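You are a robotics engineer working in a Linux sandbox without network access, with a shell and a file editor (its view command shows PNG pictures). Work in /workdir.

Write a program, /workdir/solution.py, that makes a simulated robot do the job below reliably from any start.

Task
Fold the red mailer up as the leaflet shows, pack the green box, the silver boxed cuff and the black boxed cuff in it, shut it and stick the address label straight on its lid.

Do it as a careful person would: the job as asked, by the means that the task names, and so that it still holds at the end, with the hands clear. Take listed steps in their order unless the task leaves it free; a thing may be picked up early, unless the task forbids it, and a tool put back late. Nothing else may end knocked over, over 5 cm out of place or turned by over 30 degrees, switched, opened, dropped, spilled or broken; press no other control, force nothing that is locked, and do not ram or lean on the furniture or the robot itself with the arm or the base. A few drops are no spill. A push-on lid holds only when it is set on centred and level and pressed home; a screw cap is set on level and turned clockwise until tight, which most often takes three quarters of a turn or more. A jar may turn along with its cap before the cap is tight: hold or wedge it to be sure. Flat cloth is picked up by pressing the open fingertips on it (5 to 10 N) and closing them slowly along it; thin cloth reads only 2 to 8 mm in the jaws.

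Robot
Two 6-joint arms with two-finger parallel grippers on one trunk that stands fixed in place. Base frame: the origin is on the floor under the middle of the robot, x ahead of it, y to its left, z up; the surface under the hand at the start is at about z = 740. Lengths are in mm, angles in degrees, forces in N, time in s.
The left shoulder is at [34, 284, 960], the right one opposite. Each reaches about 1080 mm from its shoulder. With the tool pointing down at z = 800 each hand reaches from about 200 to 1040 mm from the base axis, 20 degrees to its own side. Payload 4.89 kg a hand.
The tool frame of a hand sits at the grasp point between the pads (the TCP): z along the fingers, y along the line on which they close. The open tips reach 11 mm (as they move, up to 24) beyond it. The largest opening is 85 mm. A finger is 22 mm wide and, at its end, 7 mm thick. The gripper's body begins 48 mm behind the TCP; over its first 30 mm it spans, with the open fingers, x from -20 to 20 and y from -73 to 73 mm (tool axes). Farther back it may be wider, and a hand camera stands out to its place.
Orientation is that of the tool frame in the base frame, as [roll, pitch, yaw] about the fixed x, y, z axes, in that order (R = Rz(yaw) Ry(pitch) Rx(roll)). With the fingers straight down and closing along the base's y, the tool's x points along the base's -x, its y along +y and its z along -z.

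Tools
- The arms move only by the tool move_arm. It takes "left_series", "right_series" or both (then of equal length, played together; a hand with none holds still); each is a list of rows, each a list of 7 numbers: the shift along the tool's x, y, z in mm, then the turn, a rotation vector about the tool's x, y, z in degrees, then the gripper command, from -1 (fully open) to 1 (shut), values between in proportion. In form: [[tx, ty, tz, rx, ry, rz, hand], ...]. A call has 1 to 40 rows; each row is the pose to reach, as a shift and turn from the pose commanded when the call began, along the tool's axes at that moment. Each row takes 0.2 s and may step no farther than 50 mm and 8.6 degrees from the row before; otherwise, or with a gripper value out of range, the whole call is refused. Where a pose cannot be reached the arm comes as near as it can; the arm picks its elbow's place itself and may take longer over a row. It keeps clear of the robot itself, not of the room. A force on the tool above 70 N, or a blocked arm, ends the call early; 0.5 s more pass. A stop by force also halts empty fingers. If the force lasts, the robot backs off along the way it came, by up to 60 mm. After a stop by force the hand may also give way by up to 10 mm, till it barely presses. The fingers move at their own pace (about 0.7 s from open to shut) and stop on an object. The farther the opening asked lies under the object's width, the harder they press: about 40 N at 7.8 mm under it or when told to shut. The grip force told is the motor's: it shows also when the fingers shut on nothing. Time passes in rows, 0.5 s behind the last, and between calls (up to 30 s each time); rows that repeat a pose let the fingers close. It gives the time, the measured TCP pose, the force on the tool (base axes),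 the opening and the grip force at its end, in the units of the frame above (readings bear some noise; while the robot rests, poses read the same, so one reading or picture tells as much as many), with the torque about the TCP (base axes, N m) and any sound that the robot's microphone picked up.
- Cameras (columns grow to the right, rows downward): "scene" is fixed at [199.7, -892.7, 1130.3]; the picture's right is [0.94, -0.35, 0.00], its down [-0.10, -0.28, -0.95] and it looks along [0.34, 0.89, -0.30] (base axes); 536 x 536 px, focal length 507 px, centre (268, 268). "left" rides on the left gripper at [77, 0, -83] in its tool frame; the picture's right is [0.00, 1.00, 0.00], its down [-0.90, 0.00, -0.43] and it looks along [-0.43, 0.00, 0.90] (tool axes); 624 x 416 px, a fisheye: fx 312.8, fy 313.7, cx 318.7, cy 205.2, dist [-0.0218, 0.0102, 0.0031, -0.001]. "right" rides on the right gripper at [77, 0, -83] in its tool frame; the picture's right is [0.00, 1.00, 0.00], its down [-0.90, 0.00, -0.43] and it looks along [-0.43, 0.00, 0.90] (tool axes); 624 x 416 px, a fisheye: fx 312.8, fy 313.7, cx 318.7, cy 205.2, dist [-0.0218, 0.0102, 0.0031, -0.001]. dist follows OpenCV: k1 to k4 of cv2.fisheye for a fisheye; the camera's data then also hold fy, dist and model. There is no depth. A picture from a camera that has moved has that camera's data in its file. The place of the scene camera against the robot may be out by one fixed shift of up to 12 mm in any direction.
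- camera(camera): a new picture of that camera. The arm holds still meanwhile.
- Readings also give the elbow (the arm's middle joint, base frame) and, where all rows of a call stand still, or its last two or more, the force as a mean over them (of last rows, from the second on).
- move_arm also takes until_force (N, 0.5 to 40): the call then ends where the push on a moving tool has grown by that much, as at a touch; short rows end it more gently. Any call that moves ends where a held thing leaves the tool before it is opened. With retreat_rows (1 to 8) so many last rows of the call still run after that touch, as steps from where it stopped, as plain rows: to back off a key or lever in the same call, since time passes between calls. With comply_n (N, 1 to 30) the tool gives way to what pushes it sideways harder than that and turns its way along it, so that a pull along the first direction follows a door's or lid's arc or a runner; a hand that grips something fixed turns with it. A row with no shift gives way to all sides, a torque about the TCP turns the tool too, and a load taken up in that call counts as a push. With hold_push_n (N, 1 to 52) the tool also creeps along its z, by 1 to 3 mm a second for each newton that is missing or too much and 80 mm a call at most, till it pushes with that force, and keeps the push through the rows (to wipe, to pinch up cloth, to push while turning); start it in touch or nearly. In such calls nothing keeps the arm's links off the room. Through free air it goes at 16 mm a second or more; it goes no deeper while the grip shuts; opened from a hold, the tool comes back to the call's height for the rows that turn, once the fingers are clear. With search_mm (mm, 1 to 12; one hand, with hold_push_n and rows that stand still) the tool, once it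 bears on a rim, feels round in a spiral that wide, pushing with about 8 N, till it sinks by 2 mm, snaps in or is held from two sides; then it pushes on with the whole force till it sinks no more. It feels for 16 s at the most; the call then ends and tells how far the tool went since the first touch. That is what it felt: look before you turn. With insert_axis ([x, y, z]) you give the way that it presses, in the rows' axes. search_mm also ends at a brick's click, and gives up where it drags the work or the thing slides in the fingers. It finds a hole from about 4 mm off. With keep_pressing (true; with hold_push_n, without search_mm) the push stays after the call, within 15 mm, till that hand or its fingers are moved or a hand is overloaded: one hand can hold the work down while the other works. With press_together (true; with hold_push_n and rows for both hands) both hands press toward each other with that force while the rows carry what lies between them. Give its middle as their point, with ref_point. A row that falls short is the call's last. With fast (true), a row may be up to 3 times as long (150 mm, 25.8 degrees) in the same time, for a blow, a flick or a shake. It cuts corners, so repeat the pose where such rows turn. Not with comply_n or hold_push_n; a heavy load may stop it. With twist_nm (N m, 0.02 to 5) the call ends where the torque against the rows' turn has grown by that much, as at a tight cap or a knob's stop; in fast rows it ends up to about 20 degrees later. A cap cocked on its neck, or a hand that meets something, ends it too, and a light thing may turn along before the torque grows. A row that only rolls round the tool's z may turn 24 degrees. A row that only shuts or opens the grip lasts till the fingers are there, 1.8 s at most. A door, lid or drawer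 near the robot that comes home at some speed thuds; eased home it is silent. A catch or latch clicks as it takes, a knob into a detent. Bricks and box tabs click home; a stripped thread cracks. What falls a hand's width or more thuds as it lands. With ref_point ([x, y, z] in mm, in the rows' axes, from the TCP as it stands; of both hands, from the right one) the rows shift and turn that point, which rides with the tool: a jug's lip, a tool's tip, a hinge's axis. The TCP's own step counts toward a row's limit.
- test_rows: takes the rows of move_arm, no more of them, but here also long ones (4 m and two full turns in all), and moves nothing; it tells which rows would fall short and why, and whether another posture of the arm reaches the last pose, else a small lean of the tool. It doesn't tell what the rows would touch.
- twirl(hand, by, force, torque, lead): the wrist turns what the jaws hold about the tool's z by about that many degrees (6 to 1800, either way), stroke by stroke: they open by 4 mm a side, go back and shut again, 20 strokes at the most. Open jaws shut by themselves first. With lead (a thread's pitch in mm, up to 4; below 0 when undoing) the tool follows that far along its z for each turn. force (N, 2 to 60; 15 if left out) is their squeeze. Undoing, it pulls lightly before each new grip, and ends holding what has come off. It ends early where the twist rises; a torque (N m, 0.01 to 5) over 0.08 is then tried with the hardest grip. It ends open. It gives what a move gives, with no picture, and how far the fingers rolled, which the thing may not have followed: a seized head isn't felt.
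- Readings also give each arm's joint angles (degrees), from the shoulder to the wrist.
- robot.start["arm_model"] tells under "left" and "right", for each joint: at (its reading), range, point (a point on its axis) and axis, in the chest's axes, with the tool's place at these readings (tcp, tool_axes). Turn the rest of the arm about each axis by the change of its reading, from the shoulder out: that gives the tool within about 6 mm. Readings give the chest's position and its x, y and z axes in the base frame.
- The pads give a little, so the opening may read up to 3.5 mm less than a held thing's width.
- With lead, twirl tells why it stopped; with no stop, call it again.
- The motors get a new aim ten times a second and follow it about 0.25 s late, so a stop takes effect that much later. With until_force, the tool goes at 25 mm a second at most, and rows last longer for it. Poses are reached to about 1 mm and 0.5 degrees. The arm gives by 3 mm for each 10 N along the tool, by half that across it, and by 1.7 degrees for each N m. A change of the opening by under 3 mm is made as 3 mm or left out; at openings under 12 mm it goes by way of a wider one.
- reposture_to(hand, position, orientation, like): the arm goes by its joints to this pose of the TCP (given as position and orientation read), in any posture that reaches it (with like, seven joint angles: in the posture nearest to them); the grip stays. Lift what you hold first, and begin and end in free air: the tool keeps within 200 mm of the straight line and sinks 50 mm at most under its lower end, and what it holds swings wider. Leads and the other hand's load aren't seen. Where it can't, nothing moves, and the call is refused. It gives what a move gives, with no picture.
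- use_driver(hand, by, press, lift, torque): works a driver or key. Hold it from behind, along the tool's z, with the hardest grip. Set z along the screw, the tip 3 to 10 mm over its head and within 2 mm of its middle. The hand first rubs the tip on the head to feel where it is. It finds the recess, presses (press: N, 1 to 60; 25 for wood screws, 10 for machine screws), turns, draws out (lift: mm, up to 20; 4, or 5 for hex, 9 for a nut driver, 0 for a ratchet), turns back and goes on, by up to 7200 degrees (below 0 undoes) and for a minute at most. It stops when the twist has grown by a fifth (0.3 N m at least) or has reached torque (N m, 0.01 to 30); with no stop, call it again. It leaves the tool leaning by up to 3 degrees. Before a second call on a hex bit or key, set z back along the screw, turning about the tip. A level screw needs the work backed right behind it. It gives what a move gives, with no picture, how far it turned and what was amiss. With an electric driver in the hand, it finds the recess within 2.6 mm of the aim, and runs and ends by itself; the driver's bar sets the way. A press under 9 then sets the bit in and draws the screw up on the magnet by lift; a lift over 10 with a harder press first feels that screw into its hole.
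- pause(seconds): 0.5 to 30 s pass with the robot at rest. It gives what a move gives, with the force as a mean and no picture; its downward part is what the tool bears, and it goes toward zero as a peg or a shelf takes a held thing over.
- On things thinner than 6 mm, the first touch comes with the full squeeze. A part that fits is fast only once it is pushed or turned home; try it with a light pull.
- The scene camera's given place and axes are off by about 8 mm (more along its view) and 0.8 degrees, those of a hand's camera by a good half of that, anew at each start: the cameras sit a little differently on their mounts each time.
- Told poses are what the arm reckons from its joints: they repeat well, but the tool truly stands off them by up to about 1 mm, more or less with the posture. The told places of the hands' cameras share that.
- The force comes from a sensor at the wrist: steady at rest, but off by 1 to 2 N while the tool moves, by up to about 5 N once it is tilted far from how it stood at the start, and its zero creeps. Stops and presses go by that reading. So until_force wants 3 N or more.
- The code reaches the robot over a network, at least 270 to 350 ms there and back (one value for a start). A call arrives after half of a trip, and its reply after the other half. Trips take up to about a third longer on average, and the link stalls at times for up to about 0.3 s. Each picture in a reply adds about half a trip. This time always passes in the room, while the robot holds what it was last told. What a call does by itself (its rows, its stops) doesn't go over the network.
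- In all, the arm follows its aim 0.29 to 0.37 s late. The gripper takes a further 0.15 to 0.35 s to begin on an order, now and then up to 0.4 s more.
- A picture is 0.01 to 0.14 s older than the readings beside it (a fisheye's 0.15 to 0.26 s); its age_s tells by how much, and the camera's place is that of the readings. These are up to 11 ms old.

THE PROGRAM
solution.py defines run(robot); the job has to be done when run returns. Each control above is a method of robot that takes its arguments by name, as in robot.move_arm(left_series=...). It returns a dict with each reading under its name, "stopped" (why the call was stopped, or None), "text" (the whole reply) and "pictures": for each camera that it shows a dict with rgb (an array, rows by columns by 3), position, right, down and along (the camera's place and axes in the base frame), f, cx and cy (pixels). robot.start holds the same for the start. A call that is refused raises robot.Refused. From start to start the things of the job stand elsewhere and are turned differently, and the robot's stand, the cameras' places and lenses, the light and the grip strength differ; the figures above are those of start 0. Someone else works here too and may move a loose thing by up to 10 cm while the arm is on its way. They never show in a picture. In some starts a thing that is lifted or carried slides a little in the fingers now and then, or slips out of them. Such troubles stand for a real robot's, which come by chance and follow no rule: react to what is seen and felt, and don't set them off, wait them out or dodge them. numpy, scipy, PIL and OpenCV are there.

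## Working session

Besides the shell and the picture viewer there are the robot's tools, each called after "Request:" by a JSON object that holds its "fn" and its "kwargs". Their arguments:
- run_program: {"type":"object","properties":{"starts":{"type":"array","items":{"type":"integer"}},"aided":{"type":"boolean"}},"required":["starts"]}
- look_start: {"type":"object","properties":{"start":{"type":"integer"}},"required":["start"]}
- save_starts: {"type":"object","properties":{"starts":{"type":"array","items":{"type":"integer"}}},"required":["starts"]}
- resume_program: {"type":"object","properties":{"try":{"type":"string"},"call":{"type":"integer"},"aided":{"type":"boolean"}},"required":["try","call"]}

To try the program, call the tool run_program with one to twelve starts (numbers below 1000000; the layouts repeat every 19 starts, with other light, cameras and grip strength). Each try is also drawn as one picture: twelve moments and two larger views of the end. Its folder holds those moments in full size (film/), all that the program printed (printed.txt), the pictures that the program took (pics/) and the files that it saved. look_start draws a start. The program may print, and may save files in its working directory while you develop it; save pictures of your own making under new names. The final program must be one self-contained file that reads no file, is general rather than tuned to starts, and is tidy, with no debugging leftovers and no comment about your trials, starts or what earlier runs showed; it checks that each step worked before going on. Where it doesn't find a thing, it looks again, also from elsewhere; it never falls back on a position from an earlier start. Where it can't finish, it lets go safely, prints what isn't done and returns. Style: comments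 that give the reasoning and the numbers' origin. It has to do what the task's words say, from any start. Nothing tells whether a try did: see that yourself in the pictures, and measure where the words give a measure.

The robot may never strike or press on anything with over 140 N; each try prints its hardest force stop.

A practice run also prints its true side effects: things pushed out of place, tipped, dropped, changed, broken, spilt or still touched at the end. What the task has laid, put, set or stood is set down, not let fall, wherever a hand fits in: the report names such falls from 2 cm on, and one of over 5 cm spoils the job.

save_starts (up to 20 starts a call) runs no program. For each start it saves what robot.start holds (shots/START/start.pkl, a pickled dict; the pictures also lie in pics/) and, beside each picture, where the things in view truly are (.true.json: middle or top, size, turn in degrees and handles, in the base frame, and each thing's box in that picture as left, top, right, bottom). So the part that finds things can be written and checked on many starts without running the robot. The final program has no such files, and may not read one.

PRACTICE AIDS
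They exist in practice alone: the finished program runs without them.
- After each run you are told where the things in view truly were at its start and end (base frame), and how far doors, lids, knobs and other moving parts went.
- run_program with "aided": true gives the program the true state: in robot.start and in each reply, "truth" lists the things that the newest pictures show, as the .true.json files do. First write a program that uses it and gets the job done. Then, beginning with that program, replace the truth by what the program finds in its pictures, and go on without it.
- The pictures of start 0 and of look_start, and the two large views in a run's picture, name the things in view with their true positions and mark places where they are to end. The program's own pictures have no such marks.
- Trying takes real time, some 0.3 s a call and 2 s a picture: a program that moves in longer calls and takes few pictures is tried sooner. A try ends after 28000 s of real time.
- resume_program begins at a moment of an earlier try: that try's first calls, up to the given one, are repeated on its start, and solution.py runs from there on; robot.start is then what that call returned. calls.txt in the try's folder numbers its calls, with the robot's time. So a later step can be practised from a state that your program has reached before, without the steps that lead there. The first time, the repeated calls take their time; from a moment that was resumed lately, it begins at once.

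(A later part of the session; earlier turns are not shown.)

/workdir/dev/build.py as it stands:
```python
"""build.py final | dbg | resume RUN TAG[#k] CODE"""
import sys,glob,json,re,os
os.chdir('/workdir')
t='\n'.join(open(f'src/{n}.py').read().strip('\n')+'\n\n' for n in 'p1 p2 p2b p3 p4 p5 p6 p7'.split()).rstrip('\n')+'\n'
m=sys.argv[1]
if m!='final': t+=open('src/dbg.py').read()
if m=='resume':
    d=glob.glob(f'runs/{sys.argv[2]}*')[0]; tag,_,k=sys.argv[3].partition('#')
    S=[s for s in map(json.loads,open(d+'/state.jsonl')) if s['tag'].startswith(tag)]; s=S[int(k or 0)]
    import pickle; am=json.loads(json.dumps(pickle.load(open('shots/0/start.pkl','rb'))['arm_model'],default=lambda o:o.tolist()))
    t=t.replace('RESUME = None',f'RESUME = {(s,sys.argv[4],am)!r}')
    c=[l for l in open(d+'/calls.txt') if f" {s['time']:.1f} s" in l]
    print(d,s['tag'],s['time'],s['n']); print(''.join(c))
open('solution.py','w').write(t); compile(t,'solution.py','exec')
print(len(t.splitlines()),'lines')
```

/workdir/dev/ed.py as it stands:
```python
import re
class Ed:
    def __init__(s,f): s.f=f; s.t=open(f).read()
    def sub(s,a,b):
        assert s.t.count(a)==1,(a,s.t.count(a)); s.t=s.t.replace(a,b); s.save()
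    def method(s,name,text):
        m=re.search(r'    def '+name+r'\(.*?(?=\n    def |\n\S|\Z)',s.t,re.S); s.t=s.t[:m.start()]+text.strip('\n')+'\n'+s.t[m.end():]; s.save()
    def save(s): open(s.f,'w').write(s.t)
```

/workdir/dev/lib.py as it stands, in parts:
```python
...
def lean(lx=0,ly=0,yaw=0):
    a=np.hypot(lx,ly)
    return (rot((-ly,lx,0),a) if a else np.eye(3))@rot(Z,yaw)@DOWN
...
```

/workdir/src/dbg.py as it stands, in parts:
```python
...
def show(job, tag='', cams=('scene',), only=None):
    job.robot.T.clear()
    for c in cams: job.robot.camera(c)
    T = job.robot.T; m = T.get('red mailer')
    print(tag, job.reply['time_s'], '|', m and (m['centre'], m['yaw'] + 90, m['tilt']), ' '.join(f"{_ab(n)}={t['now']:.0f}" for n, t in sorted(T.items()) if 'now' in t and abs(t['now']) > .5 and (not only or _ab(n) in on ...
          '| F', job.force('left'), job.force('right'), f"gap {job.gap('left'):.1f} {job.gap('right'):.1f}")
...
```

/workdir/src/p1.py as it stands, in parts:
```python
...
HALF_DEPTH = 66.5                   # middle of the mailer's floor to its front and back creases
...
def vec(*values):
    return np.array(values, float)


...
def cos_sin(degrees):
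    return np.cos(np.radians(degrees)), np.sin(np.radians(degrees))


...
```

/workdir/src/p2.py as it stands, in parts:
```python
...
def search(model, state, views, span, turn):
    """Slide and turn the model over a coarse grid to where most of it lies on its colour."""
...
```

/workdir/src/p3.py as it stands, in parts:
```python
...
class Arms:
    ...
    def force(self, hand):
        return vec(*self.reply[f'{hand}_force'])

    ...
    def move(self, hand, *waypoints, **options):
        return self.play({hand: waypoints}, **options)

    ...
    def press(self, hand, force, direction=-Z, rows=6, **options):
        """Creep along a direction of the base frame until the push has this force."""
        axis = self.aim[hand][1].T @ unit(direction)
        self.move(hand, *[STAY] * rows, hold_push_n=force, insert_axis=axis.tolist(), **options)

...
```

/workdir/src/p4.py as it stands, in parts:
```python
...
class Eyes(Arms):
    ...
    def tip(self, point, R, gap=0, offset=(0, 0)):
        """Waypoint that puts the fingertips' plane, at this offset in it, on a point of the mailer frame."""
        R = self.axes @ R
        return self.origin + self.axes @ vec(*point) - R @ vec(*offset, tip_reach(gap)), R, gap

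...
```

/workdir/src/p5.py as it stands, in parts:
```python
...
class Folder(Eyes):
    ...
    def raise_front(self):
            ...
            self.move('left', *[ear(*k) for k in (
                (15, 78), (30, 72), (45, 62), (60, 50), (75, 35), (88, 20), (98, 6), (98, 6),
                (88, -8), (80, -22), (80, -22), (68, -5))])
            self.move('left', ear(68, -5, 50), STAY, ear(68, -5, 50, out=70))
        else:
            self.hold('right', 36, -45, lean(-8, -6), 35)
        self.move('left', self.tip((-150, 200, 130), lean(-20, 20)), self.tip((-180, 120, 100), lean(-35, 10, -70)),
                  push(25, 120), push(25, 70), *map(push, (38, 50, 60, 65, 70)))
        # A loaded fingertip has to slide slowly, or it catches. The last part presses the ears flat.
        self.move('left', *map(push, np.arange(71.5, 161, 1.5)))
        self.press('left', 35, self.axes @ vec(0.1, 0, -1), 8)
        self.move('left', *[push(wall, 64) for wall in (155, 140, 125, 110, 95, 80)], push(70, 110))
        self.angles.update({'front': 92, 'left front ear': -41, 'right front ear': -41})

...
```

```bash
cd /workdir; for s in 107 102 255; do grep -n -B4 "raise_front r\|raise_front l n=40" runs/119_start$s/log.txt | grep -A0 "n=40" | head -1 | cut -c1-160; grep -B12 "!! raise_front" runs/119_start$s/log.txt | grep "LOOK\|hold/press\| n=40\|n=2[0-9]" | cut -c1-170; done; grep -n "" runs/119_start107/calls.txt | sed -n '160,200p' | cut -c1-110
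```

```text
141:  t=296.7 fold_tray/raise_front l n=40 p=[ 444.3 -114.1  812.9] F=[-3.3 -1.   1.9] gap=0.0  stopped in row 36 (right hand): the force on the tool passed  
  t=263.6 fold_tray/raise_front/hold/press r n=6 p=[ 533.1 -222.9  767.3] F=[-6.6 -1.5 36.6] gap=0.0 {'hold_push_n': 35, 'keep_pressing': True}   
LOOK t=263.6 place=[ 501.1 -176.     0.1] err=[1.1 0.  0.1] tilt=0 agree=0.73 seen:  | true: bw=82 lfe=18 l=-28 rbe=-36 rlw=-2
  t=296.7 fold_tray/raise_front l n=40 p=[ 444.3 -114.1  812.9] F=[-3.3 -1.   1.9] gap=0.0  stopped in row 36 (right hand): the force on the tool passed  
145:  t=293.3 fold_tray/raise_front l n=40 p=[ 445.1 -114.9  812.3] F=[-3.9  1.6  1.5] gap=0.0  stopped in row 36 (right hand): the force on the tool passed  
  t=261.1 fold_tray/raise_front/hold/press r n=6 p=[ 534.7 -223.3  767.4] F=[-6.7 -1.3 34.2] gap=0.0 {'hold_push_n': 35, 'keep_pressing': True}   
LOOK t=261.1 place=[ 501.6 -176.6    0.5] err=[0.6 0.4 0.5] tilt=0 agree=0.82 seen:  | true: bw=82 lfe=18 l=-29 rbe=-34
  t=293.3 fold_tray/raise_front l n=40 p=[ 445.1 -114.9  812.3] F=[-3.9  1.6  1.5] gap=0.0  stopped in row 36 (right hand): the force on the tool passed  
140:  t=296.3 fold_tray/raise_front l n=40 p=[ 444.7 -108.   811.5] F=[-1.9 -0.1  1.9] gap=0.0  stopped in row 37 (right hand): the force on the tool passed  
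  t=263.0 fold_tray/raise_front/hold/press r n=6 p=[ 532.  -219.7  767.8] F=[-6.4 -0.3 34.8] gap=0.0 {'hold_push_n': 35, 'keep_pressing': True}   
LOOK t=263.0 place=[ 500.2 -171.8    0.3] err=[-0.8  1.2  0.3] tilt=0 agree=0.77 seen:  | true: bw=81 lfe=18 l=-29 rbe=-33 rlw=-1
  t=296.3 fold_tray/raise_front l n=40 p=[ 444.7 -108.   811.5] F=[-1.9 -0.1  1.9] gap=0.0  stopped in row 37 (right hand): the force on the tool passed  
160:160 263.9 s camera
161:161 264.3 s camera
162:162 264.8 s camera
163:163 269.5 s move_arm
164:164 271.4 s move_arm
165:165 278.6 s move_arm
166:166 281.0 s move_arm
167:167 288.6 s move_arm
168:168 296.7 s move_arm
169:169 299.7 s move_arm
170:170 301.9 s move_arm
171:171 303.9 s move_arm
172:172 306.1 s move_arm
173:173 310.3 s move_arm
174:174 310.6 s camera
175:175 311.0 s camera
176:176 311.5 s camera
177:177 316.8 s move_arm
178:178 317.1 s camera
179:179 317.5 s camera
180:180 318.0 s camera
181:181 320.2 s move_arm
182:182 322.0 s move_arm
183:183 324.2 s move_arm
184:184 324.5 s camera
185:185 324.9 s camera
186:186 325.3 s camera
187:187 332.0 s move_arm
188:188 341.1 s move_arm
189:189 346.1 s move_arm
190:190 348.7 s move_arm
191:191 351.3 s move_arm
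192:192 353.1 s move_arm
193:193 355.1 s move_arm
194:194 358.9 s move_arm
195:195 359.2 s camera
196:196 359.7 s camera
197:197 360.1 s camera
198:198 367.5 s move_arm
199:199 367.9 s camera
200:200 368.3 s camera
```

```bash
cd /workdir; cat > /tmp/c.py <<'E'
job.place=vec(501.1,-176.0,0.1)
def push(wall, radius=62):
    c, s = cos_sin(wall)
    R = lean(-np.interp(wall, (100, 170), (42, 25)), np.interp(wall, (90, 150), (0, 15)), -90)
    return job.tip((-HALF_DEPTH - radius * c - 1.5 * s, 60, 1.5 + radius * s - 1.5 * c), R, 0, (0, 7))
job.aim['left']=push(70)
job.aim['right']=(*job.aim['right'][:2],0)
job.press('right',22,keep_pressing=True)
out=[]
for k in range(4):
    try:
        job.move('left',*map(push,np.arange(71.5,131,1.5))); out.append(f"{job.force('right')[2]:.0f}")
        job.move('left',*map(push,(125,118,111,103,95,88,80,70)))
    except Trouble as e:
        out.append('STOP '+re.search(r'row \d+',str(e))[0]+' '+re.search(r'at \d+ N',str(e))[0]); break
print(out); show(job,'',('scene',),('fw',))
E
python dev/build.py resume 119_start107 raise_front "$(cat /tmp/c.py)" | tail -1
```

```text
1873 lines
```

Request:
{"fn": "resume_program", "kwargs": {"try": "119_start107", "call": 167}}

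```text
start 107: the program ran to its end; ended at 338 s after 10 calls; force stops 0; side effects: po mailer is still touched; picture: runs/121_start107/film.png
truly, at the start (base frame, mm): red mailer middle [475.0, 83.0, 741.0], turned -69.0 degrees; green box middle [483.0, 493.0, 751.0], turned -173.0 degrees; red mailer inside top [478.0, 84.0, 743.0], turned -69.0 degrees; boxed cuff middle [719.0, -143.0, 774.0], turned -84.0 degrees; boxed cuff middle [551.0, -240.0, 774.0], turned 25.0 degrees; address label middle [689.0, 390.0, 815.0], turned -84.0 degrees; red mailer right wall top middle [546.0, -100.0, 741.0], turned to 0.0 degrees (shut 90.0, open 0.0); red mailer right outer wall middle [531.0, -60.0, 741.0], turned to -0.0 degrees (shut 90.0, open 0.0); red mailer right inner wall middle [562.0, -139.0, 741.0], turned to 0.0 degrees (shut 90.0, open 0.0); red mailer right back ear middle [624.0, -9.0, 741.0], turned to 0.0 degrees (shut 90.0, open 0.0); red mailer right front ear middle [429.0, -86.0, 741.0], turned to -0.0 degrees (shut 90.0, open 0.0); red mailer left back ear middle [521.0, 251.0, 741.0], turned to 0.0 degrees (shut 90.0, open 0.0); red mailer left wall top middle [403.0, 265.0, 741.0], turned to 0.0 degrees (shut 90.0, open 0.0); red mailer left outer wall middle [419.0, 225.0, 741.0], turned to -0.0 degrees (shut 90.0, open 0.0); red mailer left inner wall middle [387.0, 304.0, 741.0], turned to 0.0 degrees (shut 90.0, open 0.0); red mailer right lid wing middle [719.0, 37.0, 741.0], turned to 0.0 degrees (shut 90.0, open 0.0)
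truly, at the end (base frame, mm): red mailer middle [501.0, -176.0, 741.0], turned -90.0 degrees; green box middle [483.0, 493.0, 751.0], turned -173.0 degrees; red mailer inside top [505.0, -176.0, 743.0], turned -90.0 degrees; boxed cuff middle [689.0, -629.0, 774.0], turned 0.0 degrees; boxed cuff middle [539.0, -630.0, 774.0], turned 0.0 degrees; address label middle [689.0, 390.0, 815.0], turned -84.0 degrees; red mailer back wall middle [573.0, -176.0, 781.0], turned to 81.9 degrees (shut 90.0, open 0.0); red mailer front wall middle [424.0, -176.0, 779.0], turned to 74.1 degrees (shut 90.0, open 0.0); red mailer left front ear middle [424.0, -36.0, 778.0], turned to -0.0 degrees (shut 90.0, open 0.0); red mailer right back ear middle [591.0, -311.0, 777.0], turned to -35.8 degrees (shut 90.0, open 0.0); red mailer right outer wall middle [501.0, -329.0, 742.0], turned to 0.1 degrees (shut 90.0, open 0.0); red mailer lid middle [617.0, -176.0, 872.0], turned to -28.3 degrees (shut 90.0, open 0.0); red mailer right front ear middle [424.0, -317.0, 778.0], turned to 0.0 degrees (shut 90.0, open 0.0); red mailer right wall top middle [501.0, -372.0, 742.0], turned to -0.0 degrees (shut 90.0, open 0.0); red mailer right lid wing middle [618.0, -308.0, 872.0], turned to -2.0 degrees (shut 90.0, open 0.0); red mailer left outer wall middle [501.0, -23.0, 742.0], turned to 0.3 degrees (shut 90.0, open 0.0)
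truly, parts that move: red mailer right wall top turns from 90 (shut) to 0 (open) degrees: 0 at the start, 0 to 0 on the way, -0 at the end; red mailer right outer wall turns from 90 (shut) to 0 (open) degrees: -0 at the start, -0 to 0.1 on the way, 0.1 at the end; red mailer right inner wall turns from 90 (shut) to 0 (open) degrees: 0 at the start, 0 to 0 on the way, 0 at the end; red mailer right back ear turns from 90 (shut) to 0 (open) degrees: 0 at the start, -78.8 to 0 on the way, -35.8 at the end; red mailer right front ear turns from 90 (shut) to 0 (open) degrees: -0 at the start, -0 to -0 on the way, 0 at the end; red mailer left back ear turns from 90 (shut) to 0 (open) degrees: 0 at the start, -78.8 to 0 on the way, -35.7 at the end; red mailer left wall top turns from 90 (shut) to 0 (open) degrees: 0 at the start, 0 to 0.5 on the way, 0.5 at the end; red mailer left outer wall turns from 90 (shut) to 0 (open) degrees: -0 at the start, -0 to 0.3 on the way, 0.3 at the end
['23', '23', '23', '23']
 337.6 | None  | F [-1.5 -1.6  0. ] [-0.3 -0.9 23. ] gap 0.0 0.0
end 337.6 calls 10
```

```bash
cd /workdir; python - <<'E'
import sys; sys.path.insert(0,'dev')
from ed import Ed
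e=Ed('src/p5.py')
e.sub('''        # A loaded fingertip has to slide slowly, or it catches. The last part presses the ears flat.
        self.move('left', *map(push, np.arange(71.5, 161, 1.5)))
''','''        # A loaded fingertip has to slide slowly, or it catches. A light hold does until the ears
        # meet the side flaps and have to be pressed flat.
        for force, first, last in ((20, 71.5, 131), (35, 131.5, 161)):
            self.press('right', force, keep_pressing=True)
            self.move('left', *map(push, np.arange(first, last, 1.5)))
''')
E
grep -l "slipped out" runs/*/printed.txt | tr '\n' ' '; echo; for f in $(grep -l "slipped out" runs/*/printed.txt); do d=$(dirname $f); [ -f $d/log.txt ] && { echo "# $d"; grep -B2 "carry.*left the tool" $d/log.txt | cut -c1-130; }; done; ls runs | wc -l; ls -d runs/10[0-9]_* runs/119_* | wc -l
```

```text
runs/097_start26/printed.txt runs/097_start8/printed.txt runs/107_start85/printed.txt runs/108_start108/printed.txt runs/108_start110/printed.txt runs/109_start110/printed.txt runs/119_start251/printed.txt 
# runs/097_start26
  t=658.9 pack/put_in/bring/grasp l n=2 p=[441.1 462.2 768. ] F=[0.4 0.4 0.8] gap=39.2    
  t=660.5 pack/put_in/bring/carry l n=3 p=[440.7 462.2 782.4] F=[ 0.4  0.3 -0.5] gap=39.2    
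  t=664.0 pack/put_in/bring/carry l n=17 p=[449.3 185.8 785. ] F=[0.3 0.8 1.9] gap=34.6  stopped in row 14 (left hand): the held t
# runs/097_start8
  t=715.1 pack/put_in/bring/lower/carry l n=1 p=[489.   83.2 767.3] F=[-0.1 -1.   1. ] gap=39.3 {'until_force': 4} stopped in row 
LOOK t=715.1 place=[ 502.2 -165.7    0.3] err=[0.2 1.3 0.3] tilt=0 agree=0.86 seen:  | true: fw=90 liw=86 low=90 lwt=93 l=-17 riw=
  t=719.0 pack/put_in/bring/carry l n=16 p=[493.3  66.7 878.5] F=[ 0.  -0.8  0.4] gap=33.9  stopped in row 6 (left hand): the held
# runs/107_start85
  t=725.5 pack/put_in/bring/lower/carry l n=1 p=[487.5  82.2 766.9] F=[-0.5 -1.1  1.2] gap=39.1 {'until_force': 4} stopped in row 
LOOK t=725.5 place=[ 504.4 -166.9    1.5] err=[1.4 1.1 0.5] tilt=0 agree=0.84 seen:  | true: fw=89 lfe=90 liw=86 low=90 lwt=93 riw
  t=729.0 pack/put_in/bring/carry l n=16 p=[487.1  82.2 857.3] F=[-0.6  0.2 -0.5] gap=32.9  stopped in row 5 (left hand): the held
# runs/109_start110
LOOK t=717.1 place=[ 504.8 -172.5    1.5] err=[-0.2 -0.5  0.5] tilt=0 agree=0.83 seen:  | true: bw=91 fw=91 liw=86 low=90 lwt=93 l
  t=723.0 pack/put_in/bring/carry l n=16 p=[ 517.2 -172.4  877.9] F=[0.1 1.2 0.3] gap=38.9    
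  t=726.3 pack/put_in/bring/lower/carry l n=4 p=[ 516.6 -172.   817.4] F=[-0.7  0.4  0.6] gap=34.6 {'until_force': 4} stopped in r
# runs/119_start251
  t=793.2 pack/put_in/bring/lower/carry r n=1 p=[ 498.9 -420.4  799.4] F=[-0.6  1.   0.3] gap=58.0 {'until_force': 4} stopped in r
LOOK t=793.2 place=[ 505.7 -170.2    0.7] err=[ 0.7 -1.2 -0.3] tilt=0 agree=0.75 seen:  | true: fw=89 liw=86 low=90 lwt=94 l=-17 r
  t=796.9 pack/put_in/bring/carry r n=13 p=[ 500.1 -413.5  911. ] F=[-0.5  0.5  0.5] gap=52.0  stopped in row 6 (right hand): the 
230
55
```

```bash
cd /workdir; python dev/build.py dbg
```

```text
1876 lines
```

Request:
{"fn": "run_program", "kwargs": {"starts": [112,113,114,115,116,117,118,119,120,121,122,123], "aided": true}}

```text
start 112: the program ran to its end; ended at 1237 s after 649 calls; force stops 0; side effects: none; picture: runs/122_start112/film.png
truly, at the start (base frame, mm): red mailer middle [439.0, 121.0, 741.0], turned -74.0 degrees; green box middle [465.0, 478.0, 751.0], turned -92.0 degrees; red mailer inside top [442.0, 122.0, 743.0], turned -74.0 degrees; boxed cuff middle [627.0, -159.0, 774.0], turned 122.0 degrees; boxed cuff middle [600.0, -274.0, 774.0], turned 5.0 degrees; address label middle [663.0, 391.0, 815.0], turned -80.0 degrees; label feeder middle [695.0, 396.0, 777.0], turned -80.0 degrees; red mailer left lid wing middle [604.0, 306.0, 741.0], turned to 0.0 degrees (shut 90.0, open 0.0); red mailer tuck flap middle [737.0, 208.0, 741.0], turned to -0.0 degrees (shut 90.0, open 0.0); red mailer right inner wall middle [505.0, -108.0, 741.0], turned to 0.0 degrees (shut 90.0, open 0.0); red mailer right wall top middle [493.0, -68.0, 741.0], turned to 0.0 degrees (shut 90.0, open 0.0); red mailer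 left back ear middle [500.0, 284.0, 741.0], turned to 0.0 degrees (shut 90.0, open 0.0); red mailer lid middle [641.0, 179.0, 741.0], turned to -0.0 degrees (shut 90.0, open 0.0); red mailer right outer wall middle [481.0, -26.0, 741.0], turned to -0.0 degrees (shut 90.0, open 0.0); red mailer right back ear middle [578.0, 15.0, 741.0], turned to 0.0 degrees (shut 90.0, open 0.0); red mailer right front ear middle [377.0, -43.0, 741.0], turned to -0.0 degrees (shut 90.0, open 0.0)
truly, at the end (base frame, mm): red mailer middle [506.0, -75.0, 741.0], turned -89.0 degrees; address label middle [507.0, -98.0, 820.0], turned -89.0 degrees; red mailer right wall top middle [509.0, -185.0, 820.0], turned to 93.0 degrees (shut 90.0, open 0.0); red mailer lid middle [507.0, -75.0, 818.0], turned to 91.5 degrees (shut 90.0, open 0.0); red mailer right lid wing middle [510.0, -177.0, 788.0], turned to 89.3 degrees (shut 90.0, open 0.0); red mailer right inner wall middle [509.0, -181.0, 781.0], turned to 86.4 degrees (shut 90.0, open 0.0); red mailer right outer wall middle [509.0, -188.0, 781.0], turned to 89.7 degrees (shut 90.0, open 0.0); red mailer back wall middle [572.0, -73.0, 781.0], turned to 90.6 degrees (shut 90.0, open 0.0); red mailer tuck flap middle [443.0, -76.0, 780.0], turned to 88.2 degrees (shut 90.0, open 0.0); red mailer front wall middle [439.0, -76.0, 781.0], turned to 89.4 degrees (shut 90.0, open 0.0); red mailer left wall top middle [504.0, 35.0, 820.0], turned to 92.4 degrees (shut 90.0, open 0.0); red mailer left lid wing middle [506.0, 28.0, 788.0], turned to 89.3 degrees (shut 90.0, open 0.0); red mailer left inner wall middle [504.0, 32.0, 781.0], turned to 87.1 degrees (shut 90.0, open 0.0); red mailer left outer wall middle [504.0, 39.0,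 781.0], turned to 89.7 degrees (shut 90.0, open 0.0); label feeder middle [695.0, 396.0, 777.0], turned -80.0 degrees
truly, parts that move: red mailer left lid wing turns from 90 (shut) to 0 (open) degrees: 0 at the start, 0 to 169.5 on the way, 89.3 at the end; red mailer tuck flap turns from 90 (shut) to 0 (open) degrees: -0 at the start, -0 to 115.4 on the way, 88.2 at the end; red mailer right inner wall turns from 90 (shut) to 0 (open) degrees: 0 at the start, 0 to 110.7 on the way, 86.4 at the end; red mailer right wall top turns from 90 (shut) to 0 (open) degrees: 0 at the start, 0 to 94.8 on the way, 93 at the end; red mailer left back ear turns from 90 (shut) to 0 (open) degrees: 0 at the start, -78.8 to 165.5 on the way, 89.6 at the end; red mailer lid turns from 90 (shut) to 0 (open) degrees: -0 at the start, -60.8 to 91.5 on the way, 91.5 at the end; red mailer right outer wall turns from 90 (shut) to 0 (open) degrees: -0 at the start, -0 to 90.3 on the way, 89.7 at the end; red mailer right back ear turns from 90 (shut) to 0 (open) degrees: 0 at the start, -78.8 to 159.4 on the way, 89.6 at the end
The mailer is folded, packed, shut and labelled.
end 1236.4 calls 649

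start 113: the program ran to its end; ended at 1245 s after 655 calls; force stops 0; side effects: none; picture: runs/122_start113/film.png
truly, at the start (base frame, mm): red mailer middle [345.0, -6.0, 741.0], turned -101.0 degrees; green box middle [335.0, 355.0, 751.0], turned -29.0 degrees; red mailer inside top [349.0, -7.0, 743.0], turned -101.0 degrees; boxed cuff middle [375.0, -322.0, 774.0], turned -151.0 degrees; boxed cuff middle [647.0, -252.0, 774.0], turned -124.0 degrees; address label middle [548.0, 310.0, 815.0], turned -88.0 degrees; label feeder middle [581.0, 312.0, 777.0], turned -88.0 degrees; red mailer right lid wing middle [525.0, -177.0, 741.0], turned to 0.0 degrees (shut 90.0, open 0.0); red mailer right back ear middle [420.0, -164.0, 741.0], turned to 0.0 degrees (shut 90.0, open 0.0); red mailer left lid wing middle [577.0, 81.0, 741.0], turned to 0.0 degrees (shut 90.0, open 0.0); red mailer left inner wall middle [392.0, 227.0, 741.0], turned to 0.0 degrees (shut 90.0, open 0.0); red mailer left back ear middle [475.0, 111.0, 741.0], turned to 0.0 degrees (shut 90.0, open 0.0); red mailer tuck flap middle [650.0, -68.0, 741.0], turned to -0.0 degrees (shut 90.0, open 0.0); red mailer lid middle [551.0, -48.0, 741.0], turned to -0.0 degrees (shut 90.0, open 0.0); red mailer left wall top middle [384.0, 186.0, 741.0], turned to 0.0 degrees (shut 90.0, open 0.0); mailer leaflet middle [891.0, 62.0, 873.0], turned -88.0 degrees
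truly, at the end (base frame, mm): address label middle [507.0, -100.0, 820.0], turned -89.0 degrees; red mailer right wall top middle [509.0, -186.0, 820.0], turned to 94.2 degrees (shut 90.0, open 0.0); red mailer lid middle [508.0, -76.0, 818.0], turned to 91.5 degrees (shut 90.0, open 0.0); red mailer right lid wing middle [510.0, -178.0, 788.0], turned to 89.3 degrees (shut 90.0, open 0.0); red mailer right inner wall middle [508.0, -182.0, 781.0], turned to 85.3 degrees (shut 90.0, open 0.0); red mailer right outer wall middle [509.0, -189.0, 781.0], turned to 89.7 degrees (shut 90.0, open 0.0); red mailer back wall middle [573.0, -75.0, 781.0], turned to 90.6 degrees (shut 90.0, open 0.0); red mailer tuck flap middle [443.0, -77.0, 780.0], turned to 88.2 degrees (shut 90.0, open 0.0); red mailer front wall middle [440.0, -77.0, 781.0], turned to 89.4 degrees (shut 90.0, open 0.0); red mailer left wall top middle [505.0, 35.0, 820.0], turned to 92.9 degrees (shut 90.0, open 0.0); red mailer left lid wing middle [507.0, 27.0, 788.0], turned to 89.3 degrees (shut 90.0, open 0.0); red mailer left inner wall middle [505.0, 31.0, 781.0], turned to 86.6 degrees (shut 90.0, open 0.0); red mailer left outer wall middle [505.0, 38.0, 781.0], turned to 89.7 degrees (shut 90.0, open 0.0); label feeder middle [580.0, 312.0, 777.0], turned -88.0 degrees; mailer leaflet middle [891.0, 62.0, 873.0], turned -88.0 degrees
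truly, parts that move: red mailer right lid wing turns from 90 (shut) to 0 (open) degrees: 0 at the start, -19.7 to 167.9 on the way, 89.3 at the end; red mailer right back ear turns from 90 (shut) to 0 (open) degrees: 0 at the start, -78.8 to 158.9 on the way, 89.6 at the end; red mailer left lid wing turns from 90 (shut) to 0 (open) degrees: 0 at the start, 0 to 167.3 on the way, 89.3 at the end; red mailer left inner wall turns from 90 (shut) to 0 (open) degrees: 0 at the start, 0 to 109.1 on the way, 86.6 at the end; red mailer left back ear turns from 90 (shut) to 0 (open) degrees: 0 at the start, -40.8 to 162.3 on the way, 89.6 at the end; red mailer tuck flap turns from 90 (shut) to 0 (open) degrees: -0 at the start, -0.1 to 112.5 on the way, 88.2 at the end; red mailer lid turns from 90 (shut) to 0 (open) degrees: -0 at the start, -59.8 to 91.5 on the way, 91.5 at the end; red mailer left wall top turns from 90 (shut) to 0 (open) degrees: 0 at the start, 0 to 98.7 on the way, 92.9 at the end
The mailer is folded, packed, shut and labelled.
end 1244.1 calls 655

start 114: the program ran to its end; ended at 1211 s after 650 calls; force stops 0; side effects: none; picture: runs/122_start114/film.png
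truly, at the start (base frame, mm): red mailer middle [531.0, -30.0, 741.0], turned -89.0 degrees; green box middle [397.0, 284.0, 751.0], turned -23.0 degrees; red mailer inside top [535.0, -30.0, 743.0], turned -89.0 degrees; boxed cuff middle [547.0, -377.0, 774.0], turned 65.0 degrees; boxed cuff middle [730.0, -280.0, 774.0], turned -57.0 degrees; address label middle [614.0, 281.0, 815.0], turned -61.0 degrees; red mailer right inner wall middle [537.0, -268.0, 741.0], turned to 0.0 degrees (shut 90.0, open 0.0); red mailer right wall top middle [536.0, -226.0, 741.0], turned to 0.0 degrees (shut 90.0, open 0.0); red mailer right outer wall middle [535.0, -183.0, 741.0], turned to -0.0 degrees (shut 90.0, open 0.0); red mailer right back ear middle [639.0, -168.0, 741.0], turned to 0.0 degrees (shut 90.0, open 0.0); red mailer right front ear middle [430.0, -173.0, 741.0], turned to -0.0 degrees (shut 90.0, open 0.0); label feeder middle [643.0, 297.0, 777.0], turned -61.0 degrees; red mailer left wall top middle [526.0, 166.0, 741.0], turned to 0.0 degrees (shut 90.0, open 0.0); red mailer left outer wall middle [527.0, 123.0, 741.0], turned to -0.0 degrees (shut 90.0, open 0.0); red mailer left back ear middle [632.0, 113.0, 741.0], turned to 0.0 degrees (shut 90.0, open 0.0); red mailer left inner wall middle [525.0, 208.0, 741.0], turned to 0.0 degrees (shut 90.0, open 0.0)
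truly, at the end (base frame, mm): address label middle [507.0, -99.0, 820.0], turned -90.0 degrees; red mailer right wall top middle [508.0, -185.0, 820.0], turned to 93.9 degrees (shut 90.0, open 0.0); red mailer lid middle [509.0, -75.0, 818.0], turned to 91.5 degrees (shut 90.0, open 0.0); red mailer right lid wing middle [509.0, -177.0, 788.0], turned to 89.7 degrees (shut 90.0, open 0.0); red mailer right inner wall middle [508.0, -182.0, 781.0], turned to 85.5 degrees (shut 90.0, open 0.0); red mailer right outer wall middle [508.0, -189.0, 781.0], turned to 89.7 degrees (shut 90.0, open 0.0); red mailer back wall middle [574.0, -75.0, 781.0], turned to 90.6 degrees (shut 90.0, open 0.0); red mailer tuck flap middle [444.0, -75.0, 780.0], turned to 88.2 degrees (shut 90.0, open 0.0); red mailer front wall middle [441.0, -75.0, 781.0], turned to 89.4 degrees (shut 90.0, open 0.0); red mailer left wall top middle [508.0, 35.0, 820.0], turned to 93.1 degrees (shut 90.0, open 0.0); red mailer left lid wing middle [510.0, 27.0, 788.0], turned to 89.3 degrees (shut 90.0, open 0.0); red mailer left inner wall middle [508.0, 31.0, 781.0], turned to 86.4 degrees (shut 90.0, open 0.0); red mailer left outer wall middle [508.0, 38.0, 781.0], turned to 89.7 degrees (shut 90.0, open 0.0); label feeder middle [643.0, 297.0, 777.0], turned -61.0 degrees
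truly, parts that move: red mailer right inner wall turns from 90 (shut) to 0 (open) degrees: 0 at the start, 0 to 110.8 on the way, 85.5 at the end; red mailer right wall top turns from 90 (shut) to 0 (open) degrees: 0 at the start, 0 to 94.7 on the way, 93.9 at the end; red mailer right outer wall turns from 90 (shut) to 0 (open) degrees: -0 at the start, -0 to 90.3 on the way, 89.7 at the end; red mailer right back ear turns from 90 (shut) to 0 (open) degrees: 0 at the start, -78.8 to 162.3 on the way, 89.6 at the end; red mailer right front ear turns from 90 (shut) to 0 (open) degrees: -0 at the start, -78.8 to 167.2 on the way, 89.6 at the end; red mailer left wall top turns from 90 (shut) to 0 (open) degrees: 0 at the start, 0 to 98.9 on the way, 93.1 at the end; red mailer left outer wall turns from 90 (shut) to 0 (open) degrees: -0 at the start, -0 to 90.3 on the way, 89.7 at the end; red mailer left back ear turns from 90 (shut) to 0 (open) degrees: 0 at the start, -78.8 to 165.9 on the way, 89.6 at the end
The mailer is folded, packed, shut and labelled.
end 1210.2 calls 650

start 115: the program ran to its end; ended at 1200 s after 641 calls; force stops 0; side effects: none; picture: runs/122_start115/film.png
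truly, at the start (base frame, mm): red mailer middle [424.0, 39.0, 741.0], turned -77.0 degrees; green box middle [359.0, 463.0, 751.0], turned -70.0 degrees; red mailer inside top [428.0, 40.0, 743.0], turned -77.0 degrees; boxed cuff middle [636.0, -336.0, 774.0], turned 158.0 degrees; boxed cuff middle [782.0, -178.0, 774.0], turned 49.0 degrees; address label middle [703.0, 359.0, 815.0], turned -117.0 degrees; red mailer right back ear middle [558.0, -73.0, 741.0], turned to 0.0 degrees (shut 90.0, open 0.0); red mailer right wall top middle [469.0, -151.0, 741.0], turned to 0.0 degrees (shut 90.0, open 0.0); red mailer right outer wall middle [459.0, -110.0, 741.0], turned to -0.0 degrees (shut 90.0, open 0.0); red mailer right inner wall middle [478.0, -192.0, 741.0], turned to 0.0 degrees (shut 90.0, open 0.0); red mailer right lid wing middle [659.0, -41.0, 741.0], turned to 0.0 degrees (shut 90.0, open 0.0); label feeder middle [732.0, 344.0, 777.0], turned -117.0 degrees; red mailer back wall middle [528.0, 64.0, 741.0], turned to -0.0 degrees (shut 90.0, open 0.0); red mailer right front ear middle [354.0, -121.0, 741.0], turned to -0.0 degrees (shut 90.0, open 0.0); red mailer lid middle [629.0, 87.0, 741.0], turned to -0.0 degrees (shut 90.0, open 0.0); red mailer left lid wing middle [599.0, 216.0, 741.0], turned to 0.0 degrees (shut 90.0, open 0.0)
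truly, at the end (base frame, mm): address label middle [506.0, -102.0, 820.0], turned -90.0 degrees; red mailer right wall top middle [507.0, -189.0, 820.0], turned to 93.8 degrees (shut 90.0, open 0.0); red mailer lid middle [509.0, -79.0, 818.0], turned to 91.5 degrees (shut 90.0, open 0.0); red mailer right lid wing middle [509.0, -181.0, 788.0], turned to 89.3 degrees (shut 90.0, open 0.0); red mailer right inner wall middle [507.0, -185.0, 781.0], turned to 85.6 degrees (shut 90.0, open 0.0); red mailer right outer wall middle [507.0, -192.0, 781.0], turned to 89.7 degrees (shut 90.0, open 0.0); red mailer back wall middle [574.0, -79.0, 781.0], turned to 90.6 degrees (shut 90.0, open 0.0); red mailer tuck flap middle [444.0, -78.0, 780.0], turned to 88.2 degrees (shut 90.0, open 0.0); red mailer front wall middle [441.0, -78.0, 781.0], turned to 89.4 degrees (shut 90.0, open 0.0); red mailer left wall top middle [509.0, 31.0, 820.0], turned to 92.8 degrees (shut 90.0, open 0.0); red mailer left lid wing middle [510.0, 24.0, 788.0], turned to 89.3 degrees (shut 90.0, open 0.0); red mailer left inner wall middle [509.0, 28.0, 781.0], turned to 86.7 degrees (shut 90.0, open 0.0); red mailer left outer wall middle [509.0, 35.0, 781.0], turned to 89.7 degrees (shut 90.0, open 0.0); label feeder middle [732.0, 344.0, 777.0], turned -117.0 degrees
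truly, parts that move: red mailer right back ear turns from 90 (shut) to 0 (open) degrees: 0 at the start, -78.9 to 161 on the way, 89.6 at the end; red mailer right wall top turns from 90 (shut) to 0 (open) degrees: 0 at the start, 0 to 94.7 on the way, 93.8 at the end; red mailer right outer wall turns from 90 (shut) to 0 (open) degrees: -0 at the start, -0.1 to 90.3 on the way, 89.7 at the end; red mailer right inner wall turns from 90 (shut) to 0 (open) degrees: 0 at the start, 0 to 110.8 on the way, 85.6 at the end; red mailer right lid wing turns from 90 (shut) to 0 (open) degrees: 0 at the start, -18.4 to 169.6 on the way, 89.3 at the end; red mailer back wall turns from 90 (shut) to 0 (open) degrees: -0 at the start, -0 to 162 on the way, 90.6 at the end; red mailer right front ear turns from 90 (shut) to 0 (open) degrees: -0 at the start, -78.8 to 166.5 on the way, 89.6 at the end; red mailer lid turns from 90 (shut) to 0 (open) degrees: -0 at the start, -59.8 to 91.5 on the way, 91.5 at the end
The mailer is folded, packed, shut and labelled.
end 1199.1 calls 641

start 116: the program ran to its end; ended at 1124 s after 624 calls; force stops 0; side effects: none; picture: runs/122_start116/film.png
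truly, at the start (base frame, mm): red mailer middle [436.0, -102.0, 741.0], turned -70.0 degrees; green box middle [417.0, 234.0, 751.0], turned 124.0 degrees; red mailer inside top [440.0, -100.0, 743.0], turned -70.0 degrees; boxed cuff middle [640.0, -328.0, 774.0], turned 163.0 degrees; boxed cuff middle [443.0, -433.0, 774.0], turned 160.0 degrees; address label middle [572.0, 269.0, 815.0], turned -91.0 degrees; red mailer right inner wall middle [518.0, -325.0, 741.0], turned to 0.0 degrees (shut 90.0, open 0.0); red mailer right wall top middle [504.0, -286.0, 741.0], turned to 0.0 degrees (shut 90.0, open 0.0); red mailer left lid wing middle [589.0, 94.0, 741.0], turned to 0.0 degrees (shut 90.0, open 0.0); red mailer left back ear middle [486.0, 66.0, 741.0], turned to 0.0 degrees (shut 90.0, open 0.0); red mailer right outer wall middle [489.0, -246.0, 741.0], turned to -0.0 degrees (shut 90.0, open 0.0); label feeder middle [605.0, 269.0, 777.0], turned -91.0 degrees; red mailer right front ear middle [386.0, -270.0, 741.0], turned to -0.0 degrees (shut 90.0, open 0.0); red mailer lid middle [634.0, -29.0, 741.0], turned to -0.0 degrees (shut 90.0, open 0.0); red mailer back wall middle [536.0, -65.0, 741.0], turned to -0.0 degrees (shut 90.0, open 0.0); red mailer right back ear middle [583.0, -198.0, 741.0], turned to 0.0 degrees (shut 90.0, open 0.0)
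truly, at the end (base frame, mm): red mailer middle [507.0, -76.0, 741.0], turned -89.0 degrees; address label middle [507.0, -100.0, 820.0], turned -89.0 degrees; red mailer right wall top middle [508.0, -186.0, 820.0], turned to 93.1 degrees (shut 90.0, open 0.0); red mailer lid middle [507.0, -76.0, 818.0], turned to 91.5 degrees (shut 90.0, open 0.0); red mailer right lid wing middle [510.0, -179.0, 788.0], turned to 89.3 degrees (shut 90.0, open 0.0); red mailer right inner wall middle [508.0, -183.0, 781.0], turned to 86.4 degrees (shut 90.0, open 0.0); red mailer right outer wall middle [508.0, -190.0, 781.0], turned to 89.7 degrees (shut 90.0, open 0.0); red mailer back wall middle [573.0, -75.0, 781.0], turned to 90.6 degrees (shut 90.0, open 0.0); red mailer tuck flap middle [443.0, -77.0, 780.0], turned to 88.2 degrees (shut 90.0, open 0.0); red mailer front wall middle [440.0, -77.0, 781.0], turned to 89.4 degrees (shut 90.0, open 0.0); red mailer left wall top middle [505.0, 34.0, 820.0], turned to 92.7 degrees (shut 90.0, open 0.0); red mailer left lid wing middle [507.0, 26.0, 788.0], turned to 89.3 degrees (shut 90.0, open 0.0); red mailer left inner wall middle [505.0, 30.0, 781.0], turned to 86.8 degrees (shut 90.0, open 0.0); red mailer left outer wall middle [505.0, 37.0, 781.0], turned to 89.7 degrees (shut 90.0, open 0.0); label feeder middle [605.0, 269.0, 777.0], turned -91.0 degrees; mailer leaflet middle [935.0, -54.0, 873.0], turned -96.0 degrees
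truly, parts that move: red mailer right inner wall turns from 90 (shut) to 0 (open) degrees: 0 at the start, 0 to 110.8 on the way, 86.4 at the end; red mailer right wall top turns from 90 (shut) to 0 (open) degrees: 0 at the start, 0 to 94.9 on the way, 93.1 at the end; red mailer left lid wing turns from 90 (shut) to 0 (open) degrees: 0 at the start, 0 to 168.4 on the way, 89.3 at the end; red mailer left back ear turns from 90 (shut) to 0 (open) degrees: 0 at the start, -78.8 to 164.3 on the way, 89.6 at the end; red mailer right outer wall turns from 90 (shut) to 0 (open) degrees: -0 at the start, -0 to 90.3 on the way, 89.7 at the end; red mailer right front ear turns from 90 (shut) to 0 (open) degrees: -0 at the start, -78.8 to 165.6 on the way, 89.6 at the end; red mailer lid turns from 90 (shut) to 0 (open) degrees: -0 at the start, -61.3 to 91.5 on the way, 91.5 at the end; red mailer back wall turns from 90 (shut) to 0 (open) degrees: -0 at the start, -0 to 162.3 on the way, 90.6 at the end
The mailer is folded, packed, shut and labelled.
end 1123.1 calls 624

start 117: the program ran to its end; ended at 1161 s after 625 calls; force stops 0; side effects: none; picture: runs/122_start117/film.png
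truly, at the start (base frame, mm): red mailer middle [439.0, 45.0, 741.0], turned -102.0 degrees; green box middle [515.0, 413.0, 751.0], turned -2.0 degrees; red mailer inside top [443.0, 44.0, 743.0], turned -102.0 degrees; boxed cuff middle [692.0, -239.0, 774.0], turned -17.0 degrees; boxed cuff middle [536.0, -299.0, 774.0], turned -179.0 degrees; address label middle [728.0, 339.0, 815.0], turned -86.0 degrees; label feeder middle [761.0, 341.0, 777.0], turned -86.0 degrees; red mailer left inner wall middle [487.0, 278.0, 741.0], turned to 0.0 degrees (shut 90.0, open 0.0); red mailer left back ear middle [570.0, 161.0, 741.0], turned to 0.0 degrees (shut 90.0, open 0.0); red mailer left lid wing middle [672.0, 132.0, 741.0], turned to 0.0 degrees (shut 90.0, open 0.0); red mailer left wall top middle [479.0, 237.0, 741.0], turned to 0.0 degrees (shut 90.0, open 0.0); red mailer right lid wing middle [618.0, -127.0, 741.0], turned to 0.0 degrees (shut 90.0, open 0.0); red mailer left outer wall middle [470.0, 195.0, 741.0], turned to -0.0 degrees (shut 90.0, open 0.0); red mailer right back ear middle [513.0, -113.0, 741.0], turned to 0.0 degrees (shut 90.0, open 0.0); red mailer right wall top middle [399.0, -147.0, 741.0], turned to 0.0 degrees (shut 90.0, open 0.0); red mailer right inner wall middle [390.0, -188.0, 741.0], turned to 0.0 degrees (shut 90.0, open 0.0)
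truly, at the end (base frame, mm): address label middle [505.0, -99.0, 820.0], turned -91.0 degrees; red mailer right wall top middle [505.0, -186.0, 820.0], turned to 92.9 degrees (shut 90.0, open 0.0); red mailer lid middle [507.0, -75.0, 818.0], turned to 91.5 degrees (shut 90.0, open 0.0); red mailer right lid wing middle [507.0, -178.0, 788.0], turned to 89.3 degrees (shut 90.0, open 0.0); red mailer right inner wall middle [505.0, -182.0, 781.0], turned to 86.6 degrees (shut 90.0, open 0.0); red mailer right outer wall middle [505.0, -189.0, 781.0], turned to 89.7 degrees (shut 90.0, open 0.0); red mailer back wall middle [572.0, -76.0, 781.0], turned to 90.6 degrees (shut 90.0, open 0.0); red mailer tuck flap middle [442.0, -75.0, 780.0], turned to 88.2 degrees (shut 90.0, open 0.0); red mailer front wall middle [439.0, -75.0, 781.0], turned to 89.4 degrees (shut 90.0, open 0.0); red mailer left wall top middle [507.0, 35.0, 820.0], turned to 92.7 degrees (shut 90.0, open 0.0); red mailer left lid wing middle [509.0, 27.0, 788.0], turned to 89.3 degrees (shut 90.0, open 0.0); red mailer left inner wall middle [507.0, 31.0, 781.0], turned to 86.8 degrees (shut 90.0, open 0.0); red mailer left outer wall middle [507.0, 38.0, 781.0], turned to 89.7 degrees (shut 90.0, open 0.0); label feeder middle [760.0, 341.0, 777.0], turned -86.0 degrees
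truly, parts that move: red mailer left inner wall turns from 90 (shut) to 0 (open) degrees: 0 at the start, 0 to 105.5 on the way, 86.8 at the end; red mailer left back ear turns from 90 (shut) to 0 (open) degrees: 0 at the start, -78.8 to 164.2 on the way, 89.6 at the end; red mailer left lid wing turns from 90 (shut) to 0 (open) degrees: 0 at the start, 0 to 166.9 on the way, 89.3 at the end; red mailer left wall top turns from 90 (shut) to 0 (open) degrees: 0 at the start, 0 to 99.1 on the way, 92.7 at the end; red mailer right lid wing turns from 90 (shut) to 0 (open) degrees: 0 at the start, -19.9 to 167.7 on the way, 89.3 at the end; red mailer left outer wall turns from 90 (shut) to 0 (open) degrees: -0 at the start, -0 to 90.3 on the way, 89.7 at the end; red mailer right back ear turns from 90 (shut) to 0 (open) degrees: 0 at the start, -78.8 to 160.5 on the way, 89.6 at the end; red mailer right wall top turns from 90 (shut) to 0 (open) degrees: 0 at the start, 0 to 94.7 on the way, 92.9 at the end
The mailer is folded, packed, shut and labelled.
end 1160.0 calls 625

start 118: the program ran to its end; ended at 1125 s after 629 calls; force stops 0; side effects: none; picture: runs/122_start118/film.png
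truly, at the start (base frame, mm): red mailer middle [432.0, 6.0, 741.0], turned -76.0 degrees; green box middle [434.0, 392.0, 751.0], turned -104.0 degrees; red mailer inside top [436.0, 7.0, 743.0], turned -76.0 degrees; boxed cuff middle [599.0, -200.0, 774.0], turned -14.0 degrees; boxed cuff middle [664.0, -333.0, 774.0], turned -27.0 degrees; address label middle [649.0, 400.0, 815.0], turned -108.0 degrees; label feeder middle [680.0, 390.0, 777.0], turned -108.0 degrees; red mailer right back ear middle [567.0, -106.0, 741.0], turned to 0.0 degrees (shut 90.0, open 0.0); red mailer right wall top middle [479.0, -185.0, 741.0], turned to 0.0 degrees (shut 90.0, open 0.0); red mailer right inner wall middle [489.0, -226.0, 741.0], turned to 0.0 degrees (shut 90.0, open 0.0); red mailer right outer wall middle [469.0, -143.0, 741.0], turned to -0.0 degrees (shut 90.0, open 0.0); red mailer right lid wing middle [668.0, -72.0, 742.0], turned to 0.0 degrees (shut 90.0, open 0.0); red mailer left lid wing middle [605.0, 184.0, 742.0], turned to 0.0 degrees (shut 90.0, open 0.0); red mailer left back ear middle [500.0, 167.0, 741.0], turned to 0.0 degrees (shut 90.0, open 0.0); red mailer back wall middle [535.0, 31.0, 741.0], turned to 0.0 degrees (shut 90.0, open 0.0); red mailer right front ear middle [364.0, -156.0, 742.0], turned to 0.0 degrees (shut 90.0, open 0.0)
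truly, at the end (base frame, mm): address label middle [506.0, -99.0, 820.0], turned -91.0 degrees; red mailer right wall top middle [508.0, -183.0, 820.0], turned to 93.8 degrees (shut 90.0, open 0.0); red mailer lid middle [509.0, -73.0, 818.0], turned to 91.5 degrees (shut 90.0, open 0.0); red mailer right lid wing middle [510.0, -175.0, 788.0], turned to 89.3 degrees (shut 90.0, open 0.0); red mailer right inner wall middle [508.0, -179.0, 781.0], turned to 85.6 degrees (shut 90.0, open 0.0); red mailer right outer wall middle [508.0, -186.0, 781.0], turned to 89.7 degrees (shut 90.0, open 0.0); red mailer back wall middle [574.0, -73.0, 781.0], turned to 90.6 degrees (shut 90.0, open 0.0); red mailer tuck flap middle [444.0, -73.0, 780.0], turned to 88.2 degrees (shut 90.0, open 0.0); red mailer front wall middle [441.0, -73.0, 781.0], turned to 89.4 degrees (shut 90.0, open 0.0); red mailer left wall top middle [508.0, 37.0, 820.0], turned to 92.7 degrees (shut 90.0, open 0.0); red mailer left lid wing middle [510.0, 30.0, 788.0], turned to 89.3 degrees (shut 90.0, open 0.0); red mailer left inner wall middle [508.0, 34.0, 781.0], turned to 86.8 degrees (shut 90.0, open 0.0); red mailer left outer wall middle [508.0, 41.0, 781.0], turned to 89.7 degrees (shut 90.0, open 0.0); label feeder middle [680.0, 390.0, 777.0], turned -108.0 degrees
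truly, parts that move: red mailer right back ear turns from 90 (shut) to 0 (open) degrees: 0 at the start, -78.4 to 159 on the way, 89.6 at the end; red mailer right wall top turns from 90 (shut) to 0 (open) degrees: 0 at the start, 0 to 94.8 on the way, 93.8 at the end; red mailer right inner wall turns from 90 (shut) to 0 (open) degrees: 0 at the start, 0 to 110.8 on the way, 85.6 at the end; red mailer right outer wall turns from 90 (shut) to 0 (open) degrees: -0 at the start, -0 to 90.3 on the way, 89.7 at the end; red mailer right lid wing turns from 90 (shut) to 0 (open) degrees: 0 at the start, -19.1 to 170.7 on the way, 89.3 at the end; red mailer left lid wing turns from 90 (shut) to 0 (open) degrees: 0 at the start, 0 to 168 on the way, 89.3 at the end; red mailer left back ear turns from 90 (shut) to 0 (open) degrees: 0 at the start, -78.4 to 163.9 on the way, 89.6 at the end; red mailer back wall turns from 90 (shut) to 0 (open) degrees: 0 at the start, 0 to 161.7 on the way, 90.6 at the end
The mailer is folded, packed, shut and labelled.
end 1124.8 calls 629

start 119: the program ran to its end; ended at 1209 s after 668 calls; force stops 0; side effects: none; picture: runs/122_start119/film.png
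truly, at the start (base frame, mm): red mailer middle [513.0, 19.0, 741.0], turned -84.0 degrees; green box middle [587.0, 360.0, 751.0], turned -177.0 degrees; red mailer inside top [517.0, 20.0, 743.0], turned -84.0 degrees; boxed cuff middle [721.0, -211.0, 774.0], turned 14.0 degrees; boxed cuff middle [587.0, -350.0, 774.0], turned 19.0 degrees; address label middle [763.0, 298.0, 815.0], turned -88.0 degrees; red mailer right inner wall middle [539.0, -217.0, 741.0], turned to 0.0 degrees (shut 90.0, open 0.0); red mailer right wall top middle [534.0, -175.0, 741.0], turned to 0.0 degrees (shut 90.0, open 0.0); red mailer right outer wall middle [530.0, -133.0, 741.0], turned to -0.0 degrees (shut 90.0, open 0.0); red mailer right front ear middle [424.0, -131.0, 741.0], turned to -0.0 degrees (shut 90.0, open 0.0); red mailer right back ear middle [632.0, -109.0, 741.0], turned to 0.0 degrees (shut 90.0, open 0.0); label feeder middle [796.0, 299.0, 777.0], turned -88.0 degrees; red mailer left lid wing middle [709.0, 173.0, 741.0], turned to 0.0 degrees (shut 90.0, open 0.0); red mailer left back ear middle [603.0, 170.0, 741.0], turned to 0.0 degrees (shut 90.0, open 0.0); red mailer front wall middle [408.0, 8.0, 741.0], turned to 0.0 degrees (shut 90.0, open 0.0); red mailer right lid wing middle [737.0, -89.0, 741.0], turned to 0.0 degrees (shut 90.0, open 0.0)
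truly, at the end (base frame, mm): address label middle [503.0, -101.0, 820.0], turned -91.0 degrees; red mailer right wall top middle [503.0, -187.0, 820.0], turned to 92.7 degrees (shut 90.0, open 0.0); red mailer lid middle [505.0, -77.0, 818.0], turned to 91.5 degrees (shut 90.0, open 0.0); red mailer right lid wing middle [504.0, -179.0, 788.0], turned to 89.3 degrees (shut 90.0, open 0.0); red mailer right inner wall middle [503.0, -183.0, 781.0], turned to 86.8 degrees (shut 90.0, open 0.0); red mailer right outer wall middle [503.0, -190.0, 781.0], turned to 89.7 degrees (shut 90.0, open 0.0); red mailer back wall middle [570.0, -77.0, 781.0], turned to 90.6 degrees (shut 90.0, open 0.0); red mailer tuck flap middle [440.0, -76.0, 780.0], turned to 88.2 degrees (shut 90.0, open 0.0); red mailer front wall middle [437.0, -76.0, 781.0], turned to 89.4 degrees (shut 90.0, open 0.0); red mailer left wall top middle [505.0, 34.0, 820.0], turned to 93.1 degrees (shut 90.0, open 0.0); red mailer left lid wing middle [507.0, 26.0, 788.0], turned to 89.3 degrees (shut 90.0, open 0.0); red mailer left inner wall middle [505.0, 30.0, 781.0], turned to 86.4 degrees (shut 90.0, open 0.0); red mailer left outer wall middle [506.0, 37.0, 781.0], turned to 89.7 degrees (shut 90.0, open 0.0); label feeder middle [796.0, 299.0, 777.0], turned -88.0 degrees
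truly, parts that move: red mailer right inner wall turns from 90 (shut) to 0 (open) degrees: 0 at the start, 0 to 110.8 on the way, 86.8 at the end; red mailer right wall top turns from 90 (shut) to 0 (open) degrees: 0 at the start, 0 to 94.6 on the way, 92.7 at the end; red mailer right outer wall turns from 90 (shut) to 0 (open) degrees: -0 at the start, -0 to 90.3 on the way, 89.7 at the end; red mailer right front ear turns from 90 (shut) to 0 (open) degrees: -0 at the start, -78.8 to 167.4 on the way, 89.6 at the end; red mailer right back ear turns from 90 (shut) to 0 (open) degrees: 0 at the start, -78.8 to 159.4 on the way, 89.6 at the end; red mailer left lid wing turns from 90 (shut) to 0 (open) degrees: 0 at the start, 0 to 168.4 on the way, 89.3 at the end; red mailer left back ear turns from 90 (shut) to 0 (open) degrees: 0 at the start, -78.8 to 163.6 on the way, 89.6 at the end; red mailer front wall turns from 90 (shut) to 0 (open) degrees: 0 at the start, 0 to 162.2 on the way, 89.4 at the end
The mailer is folded, packed, shut and labelled.
end 1208.2 calls 668

start 120: the program ran to its end; ended at 1214 s after 671 calls; force stops 0; side effects: none; picture: runs/122_start120/film.png
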